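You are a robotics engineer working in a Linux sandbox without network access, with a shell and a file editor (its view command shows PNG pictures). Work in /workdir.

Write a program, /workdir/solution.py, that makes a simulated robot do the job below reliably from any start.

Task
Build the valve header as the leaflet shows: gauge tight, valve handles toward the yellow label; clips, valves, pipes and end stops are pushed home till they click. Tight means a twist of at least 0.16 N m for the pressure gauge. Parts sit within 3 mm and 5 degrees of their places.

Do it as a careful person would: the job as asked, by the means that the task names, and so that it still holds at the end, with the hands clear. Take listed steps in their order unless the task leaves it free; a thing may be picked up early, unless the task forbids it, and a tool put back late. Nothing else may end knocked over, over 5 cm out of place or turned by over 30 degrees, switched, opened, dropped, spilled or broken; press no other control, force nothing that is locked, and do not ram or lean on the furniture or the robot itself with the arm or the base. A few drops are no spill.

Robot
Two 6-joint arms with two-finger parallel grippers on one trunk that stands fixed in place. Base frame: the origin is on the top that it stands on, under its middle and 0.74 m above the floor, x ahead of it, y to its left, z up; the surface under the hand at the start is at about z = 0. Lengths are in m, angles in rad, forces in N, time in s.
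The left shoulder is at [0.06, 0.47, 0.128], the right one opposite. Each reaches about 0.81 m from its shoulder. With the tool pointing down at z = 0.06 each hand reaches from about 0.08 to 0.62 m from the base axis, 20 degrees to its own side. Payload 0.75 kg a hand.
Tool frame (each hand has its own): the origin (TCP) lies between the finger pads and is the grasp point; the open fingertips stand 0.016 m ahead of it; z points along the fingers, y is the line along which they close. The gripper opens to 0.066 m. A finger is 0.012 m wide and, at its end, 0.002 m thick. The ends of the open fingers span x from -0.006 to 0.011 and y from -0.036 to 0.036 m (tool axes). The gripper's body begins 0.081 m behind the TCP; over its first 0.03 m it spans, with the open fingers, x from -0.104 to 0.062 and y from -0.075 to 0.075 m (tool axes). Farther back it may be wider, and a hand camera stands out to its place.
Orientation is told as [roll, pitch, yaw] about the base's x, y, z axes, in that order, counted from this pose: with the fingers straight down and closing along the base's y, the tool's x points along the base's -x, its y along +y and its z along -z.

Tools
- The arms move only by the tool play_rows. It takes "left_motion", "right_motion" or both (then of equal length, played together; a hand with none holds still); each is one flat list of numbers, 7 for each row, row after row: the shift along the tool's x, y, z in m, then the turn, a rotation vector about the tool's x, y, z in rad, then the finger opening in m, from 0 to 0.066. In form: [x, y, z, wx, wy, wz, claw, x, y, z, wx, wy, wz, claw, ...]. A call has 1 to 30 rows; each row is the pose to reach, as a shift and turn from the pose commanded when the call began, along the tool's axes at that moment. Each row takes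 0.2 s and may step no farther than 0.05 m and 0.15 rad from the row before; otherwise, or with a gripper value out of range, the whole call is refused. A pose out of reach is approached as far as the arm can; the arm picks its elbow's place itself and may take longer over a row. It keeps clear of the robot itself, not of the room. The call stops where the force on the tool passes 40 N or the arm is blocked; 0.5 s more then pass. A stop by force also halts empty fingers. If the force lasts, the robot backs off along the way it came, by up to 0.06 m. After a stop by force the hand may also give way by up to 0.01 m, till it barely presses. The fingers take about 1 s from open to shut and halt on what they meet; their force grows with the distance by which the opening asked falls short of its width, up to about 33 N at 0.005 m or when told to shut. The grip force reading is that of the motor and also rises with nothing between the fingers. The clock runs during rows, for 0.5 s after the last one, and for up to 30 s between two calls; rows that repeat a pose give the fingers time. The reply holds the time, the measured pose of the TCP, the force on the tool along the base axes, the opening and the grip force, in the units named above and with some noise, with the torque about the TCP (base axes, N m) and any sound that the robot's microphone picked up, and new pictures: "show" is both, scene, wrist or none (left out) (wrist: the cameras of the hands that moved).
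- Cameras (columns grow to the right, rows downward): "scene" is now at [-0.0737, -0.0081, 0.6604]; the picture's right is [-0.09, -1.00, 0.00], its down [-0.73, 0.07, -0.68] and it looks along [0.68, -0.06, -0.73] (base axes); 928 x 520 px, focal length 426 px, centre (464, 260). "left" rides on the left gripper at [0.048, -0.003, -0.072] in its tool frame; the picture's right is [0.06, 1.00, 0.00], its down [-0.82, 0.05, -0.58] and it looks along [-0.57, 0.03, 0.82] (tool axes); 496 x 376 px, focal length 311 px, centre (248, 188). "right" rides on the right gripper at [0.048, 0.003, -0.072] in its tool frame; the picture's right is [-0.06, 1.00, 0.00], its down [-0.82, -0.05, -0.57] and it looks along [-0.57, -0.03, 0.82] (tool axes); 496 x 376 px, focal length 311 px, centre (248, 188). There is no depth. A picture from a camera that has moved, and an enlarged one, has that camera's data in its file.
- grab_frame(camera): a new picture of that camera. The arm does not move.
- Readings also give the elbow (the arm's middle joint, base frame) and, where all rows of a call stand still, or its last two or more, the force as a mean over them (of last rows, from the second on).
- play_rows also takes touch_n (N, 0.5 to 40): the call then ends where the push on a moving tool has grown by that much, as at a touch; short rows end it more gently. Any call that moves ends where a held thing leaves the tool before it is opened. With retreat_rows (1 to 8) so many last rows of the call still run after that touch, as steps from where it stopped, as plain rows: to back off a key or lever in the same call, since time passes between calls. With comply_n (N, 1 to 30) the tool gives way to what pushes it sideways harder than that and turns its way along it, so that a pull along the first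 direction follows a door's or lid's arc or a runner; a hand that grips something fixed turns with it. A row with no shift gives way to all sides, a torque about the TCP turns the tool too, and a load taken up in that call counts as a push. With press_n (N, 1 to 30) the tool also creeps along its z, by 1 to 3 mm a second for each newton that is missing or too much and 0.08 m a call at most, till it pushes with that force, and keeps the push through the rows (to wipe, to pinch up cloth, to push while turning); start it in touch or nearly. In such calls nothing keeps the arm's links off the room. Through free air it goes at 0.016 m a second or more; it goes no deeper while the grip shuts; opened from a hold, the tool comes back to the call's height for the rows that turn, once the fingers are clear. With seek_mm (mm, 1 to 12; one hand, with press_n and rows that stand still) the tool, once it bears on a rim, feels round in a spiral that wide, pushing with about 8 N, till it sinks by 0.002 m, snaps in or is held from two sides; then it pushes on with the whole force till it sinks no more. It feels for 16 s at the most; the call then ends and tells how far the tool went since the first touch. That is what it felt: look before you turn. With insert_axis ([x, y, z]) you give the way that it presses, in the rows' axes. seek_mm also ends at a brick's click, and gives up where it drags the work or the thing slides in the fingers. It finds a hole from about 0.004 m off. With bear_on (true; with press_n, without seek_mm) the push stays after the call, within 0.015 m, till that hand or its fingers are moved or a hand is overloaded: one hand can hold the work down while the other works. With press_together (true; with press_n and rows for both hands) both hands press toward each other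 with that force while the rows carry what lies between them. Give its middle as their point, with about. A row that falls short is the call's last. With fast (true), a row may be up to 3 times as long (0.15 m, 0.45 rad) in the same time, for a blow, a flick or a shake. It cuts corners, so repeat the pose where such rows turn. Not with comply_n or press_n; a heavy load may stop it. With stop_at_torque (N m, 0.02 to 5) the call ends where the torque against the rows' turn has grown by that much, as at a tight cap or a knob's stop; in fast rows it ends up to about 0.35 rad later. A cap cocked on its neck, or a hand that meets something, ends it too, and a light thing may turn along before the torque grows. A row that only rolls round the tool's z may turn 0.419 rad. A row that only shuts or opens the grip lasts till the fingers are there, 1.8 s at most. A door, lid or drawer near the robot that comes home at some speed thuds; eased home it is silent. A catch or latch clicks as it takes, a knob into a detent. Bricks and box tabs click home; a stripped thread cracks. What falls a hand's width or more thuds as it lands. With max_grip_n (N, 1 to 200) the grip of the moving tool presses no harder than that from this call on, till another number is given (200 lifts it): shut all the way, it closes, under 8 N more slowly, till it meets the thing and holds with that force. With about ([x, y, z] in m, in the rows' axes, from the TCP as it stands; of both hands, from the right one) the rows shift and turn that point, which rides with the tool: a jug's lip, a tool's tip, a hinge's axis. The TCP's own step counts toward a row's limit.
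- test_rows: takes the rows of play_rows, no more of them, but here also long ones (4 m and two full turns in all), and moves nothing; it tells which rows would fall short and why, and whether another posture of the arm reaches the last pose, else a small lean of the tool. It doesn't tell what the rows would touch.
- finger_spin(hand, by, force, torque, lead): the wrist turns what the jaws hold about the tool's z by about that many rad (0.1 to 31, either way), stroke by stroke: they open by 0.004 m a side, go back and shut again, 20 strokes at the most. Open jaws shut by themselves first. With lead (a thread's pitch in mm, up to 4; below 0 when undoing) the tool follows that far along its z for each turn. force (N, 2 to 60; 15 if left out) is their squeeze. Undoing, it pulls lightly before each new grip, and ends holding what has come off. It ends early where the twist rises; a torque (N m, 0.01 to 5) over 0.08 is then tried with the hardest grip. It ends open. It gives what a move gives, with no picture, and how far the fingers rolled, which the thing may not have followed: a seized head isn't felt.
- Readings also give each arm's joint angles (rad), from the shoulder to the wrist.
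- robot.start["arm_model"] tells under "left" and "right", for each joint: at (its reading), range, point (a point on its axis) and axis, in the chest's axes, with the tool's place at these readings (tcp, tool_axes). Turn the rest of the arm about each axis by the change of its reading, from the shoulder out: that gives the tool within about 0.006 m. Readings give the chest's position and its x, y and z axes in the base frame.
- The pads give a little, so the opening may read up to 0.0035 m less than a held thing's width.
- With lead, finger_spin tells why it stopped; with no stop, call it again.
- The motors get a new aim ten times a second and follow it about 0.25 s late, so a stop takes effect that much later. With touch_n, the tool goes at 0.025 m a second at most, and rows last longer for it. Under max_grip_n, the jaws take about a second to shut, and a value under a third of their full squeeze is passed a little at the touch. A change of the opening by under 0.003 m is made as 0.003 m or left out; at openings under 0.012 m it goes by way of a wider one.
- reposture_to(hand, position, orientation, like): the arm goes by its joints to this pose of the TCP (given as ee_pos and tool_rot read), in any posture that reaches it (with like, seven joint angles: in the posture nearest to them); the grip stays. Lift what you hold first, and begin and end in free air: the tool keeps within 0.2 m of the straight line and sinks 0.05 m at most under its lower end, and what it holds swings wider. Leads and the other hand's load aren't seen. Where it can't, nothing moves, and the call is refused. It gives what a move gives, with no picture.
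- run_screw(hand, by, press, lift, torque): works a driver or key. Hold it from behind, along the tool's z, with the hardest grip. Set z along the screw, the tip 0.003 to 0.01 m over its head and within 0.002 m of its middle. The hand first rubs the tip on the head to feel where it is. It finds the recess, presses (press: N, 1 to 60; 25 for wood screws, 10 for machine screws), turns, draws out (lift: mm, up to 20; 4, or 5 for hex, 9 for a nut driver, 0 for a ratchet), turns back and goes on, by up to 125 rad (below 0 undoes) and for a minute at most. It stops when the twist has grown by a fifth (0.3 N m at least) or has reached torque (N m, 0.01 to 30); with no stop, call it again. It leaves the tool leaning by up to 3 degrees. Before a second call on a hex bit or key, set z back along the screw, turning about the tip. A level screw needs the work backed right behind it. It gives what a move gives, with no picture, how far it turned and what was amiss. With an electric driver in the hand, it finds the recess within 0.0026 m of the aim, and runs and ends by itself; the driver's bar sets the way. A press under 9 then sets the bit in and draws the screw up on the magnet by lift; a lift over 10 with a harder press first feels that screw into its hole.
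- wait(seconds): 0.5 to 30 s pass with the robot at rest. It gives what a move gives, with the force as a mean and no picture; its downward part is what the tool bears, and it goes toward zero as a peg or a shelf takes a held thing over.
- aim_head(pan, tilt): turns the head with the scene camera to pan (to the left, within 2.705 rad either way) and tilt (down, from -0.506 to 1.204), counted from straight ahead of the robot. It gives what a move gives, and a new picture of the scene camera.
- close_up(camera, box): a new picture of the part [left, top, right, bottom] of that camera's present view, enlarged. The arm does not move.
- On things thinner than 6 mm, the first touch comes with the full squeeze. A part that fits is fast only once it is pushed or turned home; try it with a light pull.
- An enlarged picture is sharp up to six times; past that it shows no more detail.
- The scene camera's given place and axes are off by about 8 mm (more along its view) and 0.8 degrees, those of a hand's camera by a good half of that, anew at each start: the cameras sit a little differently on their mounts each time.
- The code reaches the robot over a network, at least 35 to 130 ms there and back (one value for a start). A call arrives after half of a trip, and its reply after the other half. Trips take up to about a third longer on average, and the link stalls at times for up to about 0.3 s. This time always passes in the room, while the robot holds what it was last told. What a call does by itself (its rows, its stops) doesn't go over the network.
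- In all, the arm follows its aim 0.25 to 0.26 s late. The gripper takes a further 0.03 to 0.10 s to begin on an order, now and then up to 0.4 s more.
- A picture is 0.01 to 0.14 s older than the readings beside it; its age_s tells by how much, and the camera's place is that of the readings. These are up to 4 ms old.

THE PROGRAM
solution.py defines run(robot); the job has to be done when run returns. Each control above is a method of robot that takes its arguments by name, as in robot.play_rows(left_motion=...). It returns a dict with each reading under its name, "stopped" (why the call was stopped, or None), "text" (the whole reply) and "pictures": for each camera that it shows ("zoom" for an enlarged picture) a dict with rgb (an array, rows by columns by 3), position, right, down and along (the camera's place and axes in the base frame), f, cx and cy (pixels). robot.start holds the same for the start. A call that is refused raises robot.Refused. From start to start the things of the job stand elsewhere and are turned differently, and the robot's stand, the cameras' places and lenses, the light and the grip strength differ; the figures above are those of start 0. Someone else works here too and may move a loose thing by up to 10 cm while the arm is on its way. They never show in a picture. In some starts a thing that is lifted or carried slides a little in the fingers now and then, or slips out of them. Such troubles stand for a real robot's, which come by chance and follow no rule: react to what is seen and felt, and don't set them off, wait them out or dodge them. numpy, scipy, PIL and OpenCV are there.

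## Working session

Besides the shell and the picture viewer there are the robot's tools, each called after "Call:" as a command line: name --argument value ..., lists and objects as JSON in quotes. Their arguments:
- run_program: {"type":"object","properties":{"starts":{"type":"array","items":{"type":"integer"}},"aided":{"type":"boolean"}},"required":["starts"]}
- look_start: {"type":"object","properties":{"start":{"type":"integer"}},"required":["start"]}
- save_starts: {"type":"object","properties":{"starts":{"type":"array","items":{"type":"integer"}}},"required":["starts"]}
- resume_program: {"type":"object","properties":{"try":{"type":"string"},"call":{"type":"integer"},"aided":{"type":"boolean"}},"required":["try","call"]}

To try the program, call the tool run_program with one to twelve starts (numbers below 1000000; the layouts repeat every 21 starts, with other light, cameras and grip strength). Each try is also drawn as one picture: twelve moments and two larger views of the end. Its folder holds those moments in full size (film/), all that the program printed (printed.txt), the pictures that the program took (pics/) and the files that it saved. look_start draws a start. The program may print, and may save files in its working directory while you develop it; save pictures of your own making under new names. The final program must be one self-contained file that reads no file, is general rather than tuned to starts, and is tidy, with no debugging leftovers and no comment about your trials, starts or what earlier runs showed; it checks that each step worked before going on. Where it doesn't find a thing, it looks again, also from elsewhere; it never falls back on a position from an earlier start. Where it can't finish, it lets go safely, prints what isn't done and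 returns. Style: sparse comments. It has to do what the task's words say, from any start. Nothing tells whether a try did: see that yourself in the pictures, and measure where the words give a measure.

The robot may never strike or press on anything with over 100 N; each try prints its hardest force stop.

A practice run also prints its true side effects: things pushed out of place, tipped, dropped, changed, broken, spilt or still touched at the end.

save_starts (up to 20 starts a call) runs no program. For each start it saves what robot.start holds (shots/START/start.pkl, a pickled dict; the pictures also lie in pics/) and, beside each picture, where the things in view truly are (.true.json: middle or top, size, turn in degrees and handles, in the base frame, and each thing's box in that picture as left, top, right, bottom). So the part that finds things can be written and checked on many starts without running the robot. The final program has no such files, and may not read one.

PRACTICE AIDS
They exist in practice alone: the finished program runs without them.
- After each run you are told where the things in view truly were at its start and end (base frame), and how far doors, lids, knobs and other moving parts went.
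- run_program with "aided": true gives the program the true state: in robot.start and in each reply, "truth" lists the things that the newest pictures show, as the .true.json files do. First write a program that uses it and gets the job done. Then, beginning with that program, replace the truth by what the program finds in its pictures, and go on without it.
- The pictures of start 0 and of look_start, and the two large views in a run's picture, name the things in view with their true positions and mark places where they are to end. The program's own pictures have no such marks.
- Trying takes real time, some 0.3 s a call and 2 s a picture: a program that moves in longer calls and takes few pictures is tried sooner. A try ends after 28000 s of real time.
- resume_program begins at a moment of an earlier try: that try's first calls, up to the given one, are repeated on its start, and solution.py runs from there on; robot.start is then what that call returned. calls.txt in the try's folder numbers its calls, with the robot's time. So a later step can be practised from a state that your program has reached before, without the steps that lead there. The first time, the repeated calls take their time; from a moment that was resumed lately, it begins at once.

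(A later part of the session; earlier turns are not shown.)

```bash
cd /workdir && cat src/b_parts.py src/c_vision.py; cat mk.sh; cat dev/tail.py dev/full.py dev/rep.py
```

```text
# ---------------------------------------------------------------- the parts

BOARD_TOP, RAISED = 14., 36.
BOARD_X, BOARD_Y = (-105., 225.), 350.
COLOURS = {'blue': BLUE, 'white': WHITE, 'red': RED}
HOLDER_X = {'blue': -55., 'white': 20., 'red': 95.}
SPIGOT_Y = {'blue': 32., 'white': -23., 'red': -78.}
STUD_Y, SADDLE_Y = 86.3, 125.3


def board_shape():
    s = [box(BOARD_X, BOARD_Y, (-BOARD_TOP, 0), WOOD), rod(5, 0, 8, WOOD, np.array([175., 310, 0]))]
    for a in (-1, 1):
        s += [box((56 * a, 68 * a), 30, (0, 8.5), WOOD), box(30, (171 * a, 183 * a), (0, 8.5), WOOD)]
    for x in HOLDER_X.values():
        s += [rod(7, 0, 11, WOOD, np.array([x, -235, 0])), rod(15, 0, 17, WOOD, np.array([x, 235, 0]))]
    return Shape(s)


def mount_shape():
    s = [box(55, 170, (0, 16), WHITE), box((31, 51), 65, (15, 16.1), BRASS)]
    for y in (-SADDLE_Y, SADDLE_Y):
        span = (y - 12.3, y + 12.3)
        s.append(box(22.6, span, (16, 28), BLACK))
        for a in (-1, 1):
            s += [box((13.5 * a, 19.9 * a), span, (28, 53.5), BLACK), box((15.5 * a, 19.4 * a), span, (52.5, 55.5), BLACK)]
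            s += [box((19.9 * a, 22.6 * a), (y + 10.6 * b, y + 12.3 * b), (28, 50.5), BLACK) for b in (-1, 1)]
    return Shape(s)


def header_shape():
    s = [box(12.7, 140, 12.7, BRASS), rod(11.7, -168, -150, BRASS, axis=Y), rod(6.9, 12.7, 24.5, BRASS, STUD_Y * Y)]
    for a in (-1, 1):
        s += [box(16, (140 * a, 149 * a), 14.8, BRASS), box(14.8, (140 * a, 149 * a), 16, BRASS),
              box(14.8, (145 * a, 150 * a), 14.8, BRASS)]
    for y in SPIGOT_Y.values():
        s += [rod(10.3, 12.7, 16, BRASS, y * Y), rod(7.9, 16, 32, COPPER, y * Y), rod(6.9, 31, 33, COPPER, y * Y)]
    return Shape(s)


def clip_shape():
    return Shape([box(22.35, 9.8, (13, 18.5), GREY)] + [box((20 * a, 22.8 * a), 9.8, (0, 13), GREY) for a in (-1, 1)])


def gauge_shape():
    return Shape([rod(10.7, 0, 15.5, BRASS), rod(5.4, 15.5, 21, BRASS), rod(25, -8.5, 12, BLACK, 45 * Z, X),
                  rod(23, -10.5, -8, BLACK, 45 * Z, X), rod(23, 11, 12.2, PLAIN, 45 * Z, X)])


def valve_shape(c):
    return Shape([rod(12, .7, 16.8, c), rod(11.3, 0, 1, c), rod(11.3, 16.8, 43.8, BRASS), rod(12, 43.8, 61.3, c),
                  rod(11.3, 61, 62, c), rod(4.8, 10, 19, BRASS, 30 * Z, X), box((18.3, 25), 5.1, (12.6, 47.2), c),
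                  ring(7.8, 0, c), ring(7.8, 62, c)])


def pipe_shape(c):
    return Shape([rod(8, 0, 85, c), ring(5.7, 0, c), ring(5.7, 85, c)])


def stop_shape(c):
    return Shape([rod(12, .5, 3.5, c), rod(12, 3.5, 7.8, PLAIN), rod(12, 7.8, 16, c), rod(12, 16, 19.8, c),
                  rod(10, 19.8, 22, c), ring(8, .5, c)])


def leaflet_shape():
    return Shape([slab([95, 0, 8], [-55, 0, 265], X, -3, (-210, 210), WHITE), box((-97, 90), 210, (0, 4), PLAIN)])


def tray_shape():
    walls = [box(*spans, (0, 26), RED) for a in (-1, 1) for spans in (((56 * a, 60 * a), 60), (60, (56 * a, 60 * a)))]
    return Shape([box(60, 60, (0, 3), RED)] + walls)


BOARD, MOUNT, LEAFLET, TRAY = board_shape(), mount_shape(), leaflet_shape(), tray_shape()
FLIP = turn(PI * Z)
UPEND = {'valve': turn(PI * X, 31 * Z), 'pipe': turn(PI * X, 42.5 * Z)}
LOOKALIKE = {'valve': UPEND['valve'], 'gauge': turn(PI * Z, .4 * X)}


class Part:
    """A loose thing: its shape, the ways it can lie (ups), and the turns that leave it looking the same (twins)."""

    def __init__(self, name, shape, middle, ups, twins=(), colour=None):
        self.name, self.shape, self.middle, self.colour = name, shape, np.array(middle, float), colour
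        self.kind = name.split()[-1]
        self.weight = {'header': 5.3, 'gauge': .7, 'valve': .4}.get(self.kind, .1)
        self.round = self.kind in ('pipe', 'stop')
        self.twins = np.array([np.eye(4)] + list(twins))
        self.stuffs = [s for s in np.unique(shape.stuff) if s < WOOD]
        P = np.concatenate([shape.points(*shape.outline(d * 1e4)[:2]) for d in (X, Y, X + Y, X - Y)])
        tips = (P @ np.r_[np.eye(3), -np.eye(3)].T).argmax(0)
        self.skin = P[np.r_[np.unique(np.round(P / 3.5), axis=0, return_index=True)[1], tips]]
        self.radius = np.linalg.norm(self.skin - self.middle, axis=1).max()
        self.rests = []
        for up in ups:
            R = frame(up, Z if abs(up[2]) < .9 else X).T
            self.rests.append(pose(np.r_[-(R @ self.middle)[:2], -(P @ R[2]).min()], R))
        self.T, self.last, self.hints, self.missed = None, None, [], []
        self.home, self.set_in, self.lead = False, 0, 0.
        self.used, self.failed = [], []

    def forget(self):
        self.last, self.T = self.last if self.T is None else self.T, None

    def foot(self, T):
        return apply(T, self.skin)[:, 2].min()

    def lean(self, T):
        """The turn that takes a pose to the nearest way of lying on a level top."""
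        turns = np.r_[self.twins, [LOOKALIKE.get(self.kind, np.eye(4))]]
        ups = np.concatenate([(rest @ turns)[:, 2, :3] for rest in self.rests]) @ T[:3, :3].T
        return swing(ups[ups[:, 2].argmax()], Z)

    def centre(self, T=None):
        return apply(self.T if T is None else T, self.middle)

    def lying(self, step, both_ends=False):
        """Its poses on a level top, with the middle over the origin."""
        out = []
        upended = [rest @ UPEND[self.kind] for rest in self.rests if both_ends and self.kind == 'valve']
        for rest in self.rests + upended:
            whole = step if self.round and abs(rest[2, 2]) > .9 else 180 if self.kind == 'clip' and rest[2, 2] else 360
            out += [turn(a * DEG * Z) @ rest for a in np.arange(0, whole, step)]
        return out


def make_parts():
    spins = [turn(a * DEG * Z) for a in range(15, 360, 15)]
    upended = [UPEND['pipe'] @ A for A in [np.eye(4)] + spins]
    parts = [Part('header', header_shape(), (0, -3, 0), (Z, X, -X))]
    for colour, c in COLOURS.items():
        parts.append(Part(colour + ' pipe', pipe_shape(c), 42.5 * Z, (Z, X), spins + upended, colour))
    for colour, c in COLOURS.items():
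        parts.append(Part(colour + ' valve', valve_shape(c), (2, 0, 31), ((-.28, .96, 0), Z), (), colour))
    parts.append(Part('gauge', gauge_shape(), 38 * Z, (Z, X, -X)))
    for which in ('first', 'second'):
        parts.append(Part(which + ' clip', clip_shape(), 12 * Z, (Z, -Z, Y, X), [FLIP]))
    for colour, c in COLOURS.items():
        parts.append(Part(colour + ' stop', stop_shape(c), 11 * Z, (Z, -Z, X), spins, colour))
    return parts


# ---------------------------------------------------------------- pictures

def ramp(v, lo, hi):
    return np.clip((v - lo) / (hi - lo), 0, 1)


def exposure(rgb):
    """How bright the plywood and the table top are in a picture."""
    r, g, b = rgb[::4, ::4].reshape(-1, 3).T + .005
    wood = (np.abs(g / r - .88) < .05) & (np.abs(b / r - .68) < .1) & (r > .3)
    table = (g / r > 1.05) & (g / r < 1.3) & (np.abs(b / g - 1) < .07) & (g > .3)
    levels = np.r_[g[wood], g[table] / .92]
    return np.percentile(levels, 60) if len(levels) > .04 * len(g) else .72


def stuff_maps(rgb):
    """How much each pixel looks like each material, from 0 to 1."""
    rgb = cv2.GaussianBlur(rgb, (0, 0), .8)
    h, s, v = cv2.split(cv2.cvtColor(rgb, cv2.COLOR_RGB2HSV))
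    r, g, b = cv2.split(cv2.GaussianBlur(rgb, (0, 0), 1.) + .02)
    h = np.where(h > 300, h - 360, h)
    lit, dull = ramp(v * s, .03, .09), ramp(v * s, .16, .09)
    shade = v / np.float32(exposure(rgb))
    green, cool = np.clip(np.log(g * g / r / b) / 2, .005, .06), np.log(b / r)
    return {
        RED: ramp(s, .45, .62) * ramp(h, 16, 9) * ramp(h, -40, -25) * lit,
        BLUE: ramp(s, .35, .52) * ramp(h, 195, 205) * ramp(h, 260, 245) * lit,
        WHITE: ramp(s, .25, .14) * ramp(v, .38, .65) * ramp(r / g, .92, .98),
        BRASS: np.maximum(ramp(s, .54, .7) * ramp(h, 27, 33) * (1 - dull), ramp(v, .88, .95) * ramp(h, 43, 47) * ramp(s, .25, .36)) * ramp(h, 68, 58),
        COPPER: ramp(s, .54, .7) * ramp(h, 8, 14) * ramp(h, 33, 27) * (1 - dull),
        BLACK: ramp(shade, .55, .32) * dull,
        GREY: ramp(shade + 7.5 * (green - .035) + .3 * ramp(cool, .02, -.1), .85, .62) * dull,
    }


def sample(image, uv):
    uv = uv.astype(np.float32)
    return cv2.remap(image, uv[..., 0], uv[..., 1], cv2.INTER_LINEAR, borderMode=cv2.BORDER_REPLICATE)


def white_balance(rgb):
    """Gains that give the board's plywood its usual tint."""
    c = rgb[::3, ::3].reshape(-1, 3) + 1e-3
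    g, b = c[:, 1] / c[:, 0], c[:, 2] / c[:, 0]
    wood = (c[:, 0] > 100) & (c[:, 0] < 250) & (b > .5) & (b < .86) & (g < 1.03) & (g / b > 1.15) & (g / b < 1.45)
    if wood.mean() < .02:
        return np.ones(3)
    gain = np.array([1, .88 / np.median(g[wood]), .68 / np.median(b[wood])])
    return gain / gain.min()


class View:
    """A picture with its camera; T is the camera's pose in the frame that is fitted in."""

    def __init__(self, picture, gain=1.):
        self.raw = picture['rgb']
        self.rgb = np.minimum(self.raw * (gain / 255.), 1).astype(np.float32)
        self.f = picture['f']
        self.centre = np.array([picture['cx'], picture['cy']]) - .5
        self.size = np.array(self.rgb.shape[1::-1])
        self.told = pose(np.array(picture['position']) * 1e3, frame(picture['along'], picture['right']))
        self.T = self.told
        self.stuff = stuff_maps(self.rgb)
        self.smooth = cv2.GaussianBlur(np.sqrt(self.rgb + .02), (0, 0), .9)
        gx, gy = (cv2.Sobel(self.smooth, -1, a, 1 - a, scale=1 / 8) for a in (1, 0))
        xx, yy, xy = ((a * b).sum(-1) for a, b in ((gx, gx), (gy, gy), (gx, gy)))
        self.lines = np.dstack([xx - yy, 2 * xy]) / (xx + yy + 4e-4)[..., None]
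        self.fields = {}

    @property
    def eye(self):
        return self.T[:3, 3]

    def project(self, P):
        L = (P - self.eye) @ self.T[:3, :3]
        return self.centre + self.f * L[..., :2] / np.maximum(L[..., 2:], 1)

    def depth(self, P):
        return (P - self.eye) @ self.T[:3, 2]

    def rays(self, uv):
        d = (np.asarray(uv, float) - self.centre) / self.f
        return d @ self.T[:3, :2].T + self.T[:3, 2]

    def on_level(self, uv, z):
        d = self.rays(uv)
        return self.eye + d * (z - self.eye[2]) / d[..., 2:]

    def inside(self, uv, margin=3):
        return ((uv > margin) & (uv < self.size - 1 - margin)).all(-1)

    def paint(self, shape, scale):
        """The pixels that a shape covers, in the picture shrunk by scale."""
        mask = np.zeros(np.round(self.size[::-1] / scale).astype(int), np.uint8)
        for P in shape.hulls():
            if self.depth(P).min() > 5:
                uv = np.clip((self.project(P) + .5) / scale - .5, -1e4, 1e4)
                cv2.fillConvexPoly(mask, cv2.convexHull(np.round(uv * 4).astype(np.int32)), 1, shift=2)
        return mask

    def field(self, stuff, blur, uv):
        """Slope of a material's map, or doubled edge direction, about 1 on a clean edge."""
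        k = 1 if blur < 3 else 2 if blur < 6 else 4
        if (stuff, blur) not in self.fields:
            m = self.lines if stuff is None else self.stuff[stuff]
            m = cv2.GaussianBlur(cv2.resize(m, None, fx=1 / k, fy=1 / k, interpolation=cv2.INTER_AREA), (0, 0), blur / k)
            if stuff is not None:
                m = np.dstack([cv2.Sobel(m, -1, a, 1 - a) for a in (1, 0)])
            self.fields[stuff, blur] = m * np.float32(.5 + blur / 2 if stuff is None else (blur + .3) * 2.5 / 8 / k)
        return sample(self.fields[stuff, blur], (uv + .5) / k - .5)


class Edges:
    """The visible edge points of a shape in a view, with the material on either side."""

    def __init__(self, view, shape, others=None, most=500):
        self.view = view
        k, u, d = shape.outline(view.eye)
        P = shape.points(k, u)
        keep = np.flatnonzero(view.inside(view.project(P)) & (view.depth(P) > 15))
        keep = keep[shape.cast(view.eye, P[keep], .08)[1] > 1 - .4 / view.depth(P[keep])]
        if len(keep) > 1.5 * most:
            keep = keep[np.linspace(0, len(keep) - 1, int(1.5 * most)).astype(int)]
        k, u, d, P = k[keep], u[keep], d[keep], P[keep]
        uv, z = view.project(P), view.depth(P)
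        t = view.project(P + .1 * np.einsum('nij,nj->ni', shape.R[k], d)) - uv
        n = unit(np.c_[-t[:, 1], t[:, 0]])
        good = np.linalg.norm(t, axis=1) * z / view.f > .02
        whole = shape + others
        sides = []
        for s in (-1, 1):
            first, far = whole.cast(view.eye, view.eye + view.rays(uv + 2 * s * n) * z[:, None])
            sides.append(np.where(np.isfinite(far), whole.stuff[first], -1))
            good &= ~((first >= len(shape.kind)) & (far < 1 - 6 / z))
        self.k, self.u, self.P, self.uv, self.z, self.n = (a[good] for a in (k, u, P, uv, z, n))
        self.behind, self.ahead = sides[0][good], sides[1][good]
        self.border = self.behind != self.ahead
        self.count = len(self.P)

    def slope(self, about):
        """Pixel shift of each point for a shift and a turn of the shape about a point."""
        R = self.view.T[:3, :3]
        xy = (self.uv - self.view.centre) / self.view.f
        J = (R.T[None, :2] - xy[..., None] * R[:, 2]) * (self.view.f / self.z)[:, None, None]
        return np.concatenate([J, np.cross((self.P - about)[:, None], J)], -1)

    def support(self, uv, blur, pick=slice(None)):
        """How well the picture shows these edges at the places uv (points by tries by 2)."""
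        n, behind, ahead = self.n[pick], self.behind[pick], self.ahead[pick]
        n = n.astype(np.float32)[:, None]
        e = self.view.field(None, blur, uv)
        plain = e[..., 0] * (n[..., 0] ** 2 - n[..., 1] ** 2) + e[..., 1] * 2 * n[..., 0] * n[..., 1]
        out = .4 * np.clip(plain, -.3, 1)
        signed, count = np.zeros_like(out), np.zeros((len(out), 1), np.float32)
        for stuff in self.view.stuff:
            sign = (ahead == stuff).astype(np.float32) - (behind == stuff)
            i = np.flatnonzero(sign)
            if len(i):
                g = self.view.field(stuff, blur, uv[i])
                signed[i] += sign[i, None] * (g[..., 0] * n[i, :, 0] + g[..., 1] * n[i, :, 1])
                count[i] += 1
        return out + .6 * np.clip(signed / np.sqrt(np.maximum(count, 1)), -.5, 1)

    def measure(self, reach):
        """Offset along the normal to the likeliest edge near each point, and its weight."""
        steps = np.arange(-np.ceil(reach) - 1, np.ceil(reach) + 1.1, .5)
        uv = self.uv[:, None] + steps[:, None] * self.n[:, None]
        colour = sample(self.view.smooth, uv)
        g = np.linalg.norm(colour[:, 2:] - colour[:, :-2], axis=-1)
        fit = np.maximum(self.support(uv[:, 2:-2], 1.5), 0)
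        mid = g[:, 1:-1]
        merit = fit * mid / (mid + .02) * ((mid >= g[:, 2:]) & (mid >= g[:, :-2]))
        i = (merit * np.exp(-(steps[2:-2] / reach) ** 2)).argmax(1)
        j = np.arange(self.count)
        a, b, c = g[j, i], g[j, i + 1], g[j, i + 2]
        return steps[i + 2] + .25 * np.clip((c - a) / (2 * b - a - c + 1e-9), -1, 1), merit[j, i]
< truncated lines 321-390 >
...elf.explained = 0., 0, 0.
                return
            J = np.concatenate([np.einsum('ni,nij->nj', e.n, j) for e, j in seen])
            off, merit = (np.concatenate(a) for a in zip(*(e.measure(reach) for e, _ in seen)))
            step = np.zeros(6)
            for _ in range(5):
                miss = off - J @ step
                w = merit / (1 + (miss / (reach / 2.5)) ** 2) ** 2 * min(1, 150 / len(J))
                H = J.T @ (w[:, None] * J) + np.eye(6)
                step = np.linalg.solve(H, J.T @ (w * off) - self.x)
            self.x = self.x + step
        hit = merit * np.exp(-(miss / 1.5) ** 2)
        border = np.concatenate([e.border for e, _ in seen])
        self.count = int(border.sum())
        self.score = float(hit.sum() / (self.count + .4 * (len(J) - self.count) + 10))
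        self.cov = self.S @ np.linalg.inv(H) @ self.S.T
        crowd = np.concatenate([np.exp(-cdist(e.uv, e.uv, 'sqeuclidean') / 100).sum(1) for e, _ in seen])
        self.explained = float(((hit - .08) / crowd).sum())
#!/bin/bash
cd /workdir; cat src/*.py "$@" > solution.py
python3 dev/names.py


# ======== DEV
import pickle, time, os, traceback, json
np.set_printoptions(precision=1,suppress=True,linewidth=200)
LOGF=open('log.txt','w'); T00=time.time()
def log(*a): print(f'[{PX.n}]',*a,file=LOGF,flush=True)
class Proxy:
    n=0; truth=None; clock=0
    def bind(s,r,n0): s.r=r; s.start=r.start; s.Refused=r.Refused; s.n=n0; s.n0=n0; s.wait_t=0
    def __getattr__(s,k):
        if k.startswith('__') or k=='r': raise AttributeError(k)
        def call(**kw):
            t=time.time(); rep=getattr(s.r,k)(**kw); s.n+=1; s.wait_t+=time.time()-t
            s.clock=rep.get('clock',s.clock)
            if rep.get('truth'): s.truth=rep['truth']
            for cam,pic in (rep.get('pictures') or {}).items():
                name=f'p{s.n:04d}_{cam}.png'; cv2.imwrite(name,np.ascontiguousarray(pic['rgb'][...,::-1]),[cv2.IMWRITE_PNG_COMPRESSION,1]); pic['file']=name; PICS.append({a:b for a,b in pic.items() if a!='rgb'})
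            odd=[l for l in rep['text'].splitlines() if l.strip() and not l.startswith(('left_','right_','clock','chest','head pan','left joints','right joints','truth','stopped','stops so far')) and 'pics/' not in l and k not in ('close_up','grab_frame')]
            if odd or rep['stopped']: log('   !',k,(rep['stopped'] or '')[:110],odd)
            return rep
        return call
    def __reduce__(s): return (getpx,())
def getpx(): return PX
PX=Proxy(); PICS=[]
def draw(view,items,others=None):
    im=np.ascontiguousarray((view.rgb[...,::-1]*255).astype(np.uint8))
    for i,sh in enumerate(items):
        e=Edges(view,sh,others,2000)
        for u,b in zip(e.uv,e.border): cv2.circle(im,tuple((u*8).astype(int)),6,[(0,255,0),(255,0,255)][i%2] if b else (0,160,255),-1,cv2.LINE_AA,3)
    return im
def tru(part):
    th=PX.truth or []
    th=th['things'] if isinstance(th,dict) else th
    c=[t for t in th if part.kind in t['name'] and (part.colour or '') in t['name'] and 'mount' not in t['name'] and 'board' not in t['name']]
    c=sorted(c,key=lambda t:-t['centre'][2] if not(part.home) else norm(np.array(t['centre'])*1e3-part.centre()))[:1]
    return ' '.join(f"true{np.array(t['centre'])*1e3} {t['yaw']} {t['tilt']}" for t in c)
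def wrap(cls,name,after=None,before=None):
    f=getattr(cls,name)
    def g(*a,**k):
        b=before(*a,**k) if before else None
        r=f(*a,**k)
        if after: after(r,b,*a,**k)
        return r
    setattr(cls,name,g)
def D(A,B): v,w=gap(A,B); return f'{v}{w/DEG}'
LAST=[]
wrap(Fit,'__init__',lambda r,b,s,*a,**k:(LAST.append(s),LAST.__delitem__(slice(0,-4))))
def snap(tag,fit):
    for i,v in enumerate(fit.views): cv2.imwrite(f'o{PX.n:04d}_{tag}{i}.jpg',draw(v,[fit.shape.at(fit.T)],fit.others))
wrap(Eyes,'locate',lambda r,b,s,h,*a,**k:(log('  locate',h.name,'%.2f n%d'%(LAST[-1].score,LAST[-1].count),D(b,h.pose())),snap('loc',LAST[-1])),lambda s,h,*a,**k:h.pose())
wrap(Eyes,'calibrate',lambda r,b,s,h,*a:log('lens',h.name,D(lens(h.side),h.lens),h.error[:6]/DEG,h.error[6:9]))
def _spot(r,b,s,view,part,hidden,T=None,*a):
    if T is not None:
        log('  spot',part.name,r is not None and D(T,r))
        if r is not None: cv2.imwrite(f'o{PX.n:04d}_spot.jpg',draw(view,[part.shape.at(r)],hidden))
wrap(Eyes,'spot',_spot)
wrap(Eyes,'check_grip',lambda r,b,s,h,*a:(log('  grip %.2f w%.1f'%(r,h.width),D(inv(b),inv(h.grip)),tru(h.held)),snap('grip',LAST[-1])),lambda s,h,*a:h.grip)
wrap(Eyes,'held_pose',lambda r,b,s,h,spot,*a:(log('  held %.2f'%r[1],'off',r[0][:3,3]-spot,'tilt',r[0][:2,2]/DEG,'yaw %.1f'%(np.arctan2(r[0][1,0],r[0][0,0])/DEG),'dgrip',D(inv(b),inv(h.grip)),tru(h.held)),snap('heldA',LAST[-2]),snap('heldB',LAST[-1])),lambda s,h,*a:h.grip)
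wrap(Planner,'pick',lambda r,b,s:log('plan',s.part.name,r[0].name,'w',r[2],'firm',r[3],'cost %.1f'%s.total,'z',(s.part.T@r[1])[:3,2]*10,'at',s.part.centre(),'%.0fs'%(time.time()-b)),lambda s:time.time())
wrap(Planner,'put',lambda r,b,s,h,f:log(' put',r[2],r[0][:3,3],'z',(r[0]@r[1]@h.grip)[:3,2]*10,'%.0fs'%(time.time()-b)),lambda *a:time.time())
wrap(Hand,'slide',lambda r,b,s,T,*a,**k:log('    slide',D(T,s.pose()),'F',s.force,'load %.1f'%s.load))
wrap(Hand,'jaws',lambda r,b,s,o,**k:log('    jaws',o,'-> %.1f'%s.width,s.reply[s.name+'_finger_force']))
SERVO=open('servo.pkl','wb')
wrap(Hand,'follow',lambda r,b,s,path,*a,**k:(pickle.dump(dict(side=s.side,q0=b[0],c0=b[1],path=np.array(path),cmd=inverse(s.side,s.aim)[0],q=s.q,load=s.load,trim=b[2],force=s.force,held=s.held and s.held.name),SERVO),SERVO.flush()),lambda s,*a,**k:(s.q,inverse(s.side,s.aim)[0],s.trim.copy()))
wrap(Hand,'bear',lambda r,b,s,f:log('    bear',f,D(b,s.pose()),'F',s.force,s.heard),lambda s,f:s.pose())
wrap(Hand,'tap',lambda r,b,s,T,top:log('    tap',(T-TOOL_[0])[:2,3],'->',((s.pose()-TOOL_[0])@inv(s.grip))[:3,3],'F',s.force))
TOOL_=[0]
wrap(Job,'feel',lambda r,b,s,h,tool:log('NOTE feel',h.held.name,bool(r),PX.n-b),lambda s,h,tool:(TOOL_.__setitem__(0,tool),PX.n)[1])
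wrap(Hand,'twist',lambda r,b,s,*a:log('    twist %.2f q5 %.2f -> %.2f z %.1f'%(r,b,s.q[5],s.pose()[2,3])),lambda s,*a:s.q[5])
wrap(Eyes,'ends',lambda r,b,s,v,p,*a:p.kind=='valve' and log('  ends',p.name,'%.2f %.2f lead %.2f'%(LAST[-2].score,LAST[-1].score,p.lead),r[:3,2]*10))
wrap(Eyes,'seated',lambda r,b,s,p:(log('NOTE seated',p.name,r,'%.2f %.2f'%(LAST[-2].score,LAST[-1].score),D(b,LAST[-1].T),p.T is not None and tru(p)),snap('seat',LAST[-1])),lambda s,p:p.T)
wrap(Eyes,'inspect',lambda r,b,s,p,poses,h=None:log('  inspect',p.name,len(poses),h and h.name,p.T is not None and (p.centre(),p.T[:3,2]*10)))
def _bench(r,b,s):
    log('mount',s.bench.mount[:3,3],'clutter',[c.c[0] for c in s.bench.clutter])
    for p in s.bench.parts: log(' ',p.name,p.T is not None and (p.centre(),p.T[:3,2]*10))
    cv2.imwrite('o0000_bench.jpg',draw(s.wide,[s.bench.shape()]))
wrap(Eyes,'find_bench',_bench)
def save(job,tag,extra=None):
    for v in [job.eyes.wide]+[h.wide for h in job.hands]: v.fields={}; v.stuff=v.rgb=v.smooth=v.raw=v.lines=None
    for h in job.hands: h.reply={}
    pickle.dump((PX.n,todict(job),extra),open(f'state{PX.n}.pkl','wb')); log('SAVED',tag,PX.n,tru(job.bench[tag]) if tag in ORDER else '','t=%.0f real=%.0f robot=%.0f'%(PX.clock,time.time()-T00,PX.wait_t))
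CL={c.__name__:c for c in (Job,Eyes,Hand,Bench,Part,Shape,View,Grips)}
def todict(o,memo=None):
    memo={} if memo is None else memo
    if id(o) in memo: return memo[id(o)]
    if o is PX: return '<robot>'
    if type(o).__name__ in CL:
        d=memo[id(o)]={'__cls':type(o).__name__}
        d.update({k:todict(v,memo) for k,v in vars(o).items() if k not in ('grips','marks')}); return d
    if isinstance(o,list): l=memo[id(o)]=[]; l+=[todict(v,memo) for v in o]; return l
    return o
def fromdict(o,memo):
    if id(o) in memo: return memo[id(o)]
    if isinstance(o,str) and o=='<robot>': return PX
    if isinstance(o,dict) and '__cls' in o:
        x=memo[id(o)]=object.__new__(CL[o['__cls']]); x.marks=None
        vars(x).update({k:fromdict(v,memo) for k,v in o.items() if k!='__cls'}); return x
    if isinstance(o,list): l=memo[id(o)]=[]; l+=[fromdict(v,memo) for v in o]; return l
    return o
def load(robot,path):
    robot=getattr(robot,'r',robot)
    n,d,extra=pickle.load(open(path,'rb')); PX.bind(robot,n); job=fromdict(d,{})
    for p,new in zip(job.bench.parts,make_parts()):
        vars(p).update({k:v for k,v in vars(new).items() if k not in vars(p) or k in('shape','skin','rests','twins','middle','radius')})
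    job.hands[0].other,job.hands[1].other=job.hands[::-1]
    for o,new in zip([job]+job.hands,[{'failed':[]}]+[dict(astray=False,loaded_reach=655.,span=h.width,firm=True) for h in job.hands]): vars(o).update({k:v for k,v in new.items() if k not in vars(o)})
    JOB.append(job)
    return job,extra
EPI=open('episodes.pkl','wb'); JOB=[]; DEPTH_=[0]
wrap(View,'__init__',lambda r,b,s,pic,gain=1.:setattr(s,'src',({a:b for a,b in pic.items() if a!='rgb'},gain)))
def light(job):
    b=job.bench; cam=lambda v:v and dict(T=v.T,f=v.f,centre=v.centre,size=v.size)
    return dict(board=b.board,mount=b.mount,clutter=[c.arrays for c in b.clutter],parts=[{k:v for k,v in vars(p).items() if k in('T','home','lead','hints','missed','last','set_in','used','failed')} for p in b.parts],
      hands=[dict({k:v for k,v in vars(h).items() if k not in('robot','other','reply','wide','held')},held=h.held and h.held.name,wide=cam(getattr(h,'wide',None))) for h in job.hands],
      eyes=dict({k:v for k,v in vars(job.eyes).items() if k not in ('robot','bench','hands','wide')},wide=cam(getattr(job.eyes,'wide',None))))
def enc(a):
    if isinstance(a,View): return ('View',a.src,a.T)
    if isinstance(a,Part): return ('Part',a.name)
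    if isinstance(a,Hand): return ('Hand',a.name)
    if isinstance(a,Shape): return ('Shape',a.arrays)
    if isinstance(a,dict): return ('Pic',{k:v for k,v in a.items() if k!='rgb'})
    if isinstance(a,(list,tuple)): return ('List',[enc(x) for x in a])
    return ('',a)
def record(name):
    f=getattr(Eyes,name)
    def g(s,*a,**k):
        if DEPTH_[0]: return f(s,*a,**k)
        head=pickle.dumps((light(JOB[0]),[enc(x) for x in a],{n:enc(x) for n,x in k.items()})); i=len(PICS); DEPTH_[0]=1
        try: return f(s,*a,**k)
        finally: DEPTH_[0]=0; pickle.dump(dict(name=name,n=PX.n,head=head,pics=PICS[i:],truth=PX.truth),EPI); EPI.flush()
    setattr(Eyes,name,g)
for name in ('find_bench','calibrate','locate','spot','ends','check_grip','held_pose','inspect','survey','seated'): record(name)
wrap(Job,'__init__',lambda r,b,s,*a:JOB.append(s))
class Done(BaseException): pass
def print(*a,**k):
    if k: return __import__('builtins').print(*a,**k)
    log('PRINT',*a); FAULTS.append(a)
    if len(FAULTS)>MAXF: raise Done
FAULTS=[]; MAXF=12
def run(robot):
    PX.bind(robot,0)
    try: main(PX)
    except Done: log('DONE')
    except Exception: s=traceback.format_exc(); log(s); print(s[-200:],flush=True)
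    log('END t=%.0f real=%.0f robot=%.0f'%(PX.clock,time.time()-T00,PX.wait_t))
def finish(job):
    for name in ORDER:
        part=job.bench[name]
        if not part.home:
            job.install(part); save(job,name)
def main(robot):
    job=Job(robot); job.prepare(); save(job,'prep'); finish(job)
exec(open('/workdir/dev/util.py').read())
import types, os
def episodes(run):
    out=[]; F=open(f'/workdir/runs/{run}/episodes.pkl','rb')
    while True:
        try: e=pickle.load(F); e['run']=run; out.append(e)
        except Exception: return out
def pic(run,d): return dict(d,rgb=cv2.imread(f'/workdir/runs/{run}/'+d['file'])[...,::-1].copy())
class Out(Exception): pass
class Player:
    Refused=KeyError
    def __init__(s,e): s.e=e; s.i=0; s.start=pickle.load(open('/workdir/shots/0/start.pkl','rb'))
    def nxt(s,key):
        if s.i>=len(s.e['pics']): raise Out
        s.i+=1; return {'pictures':{key:pic(s.e['run'],s.e['pics'][s.i-1])}}
    def grab_frame(s,camera): return s.nxt(camera)
    def close_up(s,**k): return s.nxt('zoom')
    def aim_head(s,**k): return s.nxt('scene')
def cam(d):
    if d is None: return None
    v=object.__new__(View); vars(v).update(d); return v
def restore(e):
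    L,a,k=pickle.loads(e['head']); job=Job(Player(e)); b=job.bench
    b.board,b.mount=L['board'],L['mount']; b.clutter=[Shape(arrays=c) for c in L['clutter']]
    for p,d in zip(b.parts,L['parts']): vars(p).update(d)
    for h,d in zip(job.hands,L['hands']): vars(h).update(d); h.held=h.held and b[h.held]; h.wide=cam(h.wide)
    vars(job.eyes).update(L['eyes']); job.eyes.wide=cam(job.eyes.wide)
    def dec(x):
        if x[0]=='View': v=View(pic(e['run'],x[1][0]),x[1][1]); v.T=x[2]; return v
        if x[0]=='Part': return b[x[1]]
        if x[0]=='Hand': return job.hands[x[1]=='right']
        if x[0]=='Shape': return Shape(arrays=x[1])
        if x[0]=='Pic': return pic(e['run'],x[1])
        if x[0]=='List': return [dec(y) for y in x[1]]
        return x[1]
    return job,[dec(x) for x in a],{n:dec(x) for n,x in k.items()}
def replay(e):
    job,a,k=restore(e); return job,a,getattr(job.eyes,e['name'])(*a,**k)
def ep(run,n,name=None): return [e for e in episodes(run) if e['n']==n and name in (None,e['name'])][0]
def things(e):
    t=e['truth'] or []; return t['things'] if isinstance(t,dict) else t
def D(A,B): v,w=gap(A,B); return f'{v.round(1)}{(w/DEG).round(1)}'
class Mosaic(Player):
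    """serves scene close-ups from all the scene pictures of an episode"""
    def __init__(s,e,wide=None):
        Player.__init__(s,e); s.P=sorted((pic(e['run'],d) for d in e['pics']),key=lambda p:p['f']); s.w=wide or dict(f=s.P[0]['f'],centre=np.array([s.P[0]['cx'],s.P[0]['cy']])-.5)
    def aim_head(s,**k): return {'pictures':{'scene':s.P[0]}}
    def close_up(s,camera,box):
        k=928/(box[2]-box[0]); f=s.w['f']*k; c=(s.w['centre']+.5-box[:2])*k; out=np.zeros((520,928,3),np.uint8)
        for p in s.P:
            a=f/p['f']
            if a<.7: continue
            M=np.c_[np.eye(2)*a,c-.5-a*(np.array([p['cx'],p['cy']])-.5)]
            cv2.warpAffine(p['rgb'],M,(928,520),out,cv2.INTER_CUBIC,cv2.BORDER_TRANSPARENT)
        return {'pictures':{'zoom':dict(s.P[0],rgb=out,f=f,cx=c[0],cy=c[1])}}
def tr_of(th,part,T=None):
    c=[t for t in th if part.kind in t['name'] and (part.colour or '') in t['name'] and 'mount' not in t['name'] and 'board' not in t['name']]
    T=part.T if T is None else T
    return min(c,key=lambda t:norm(np.array(t['centre'])*1e3-part.centre(T))) if c and T is not None else None
def alltruth(st):
    out={}
    for k in (st%21,st%21+21):
        if k<40:
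            for c in ('scene','left','right'):
                for t in json.load(open(f'/workdir/shots/{k}/pics/000_{c}.true.json'))['things']:
                    out[t['name'],round(t['centre'][0],2) if 'clip' in t['name'] else 0,round(t['centre'][1],1) if 'clip' in t['name'] else 0]=t
    return list(out.values())
```

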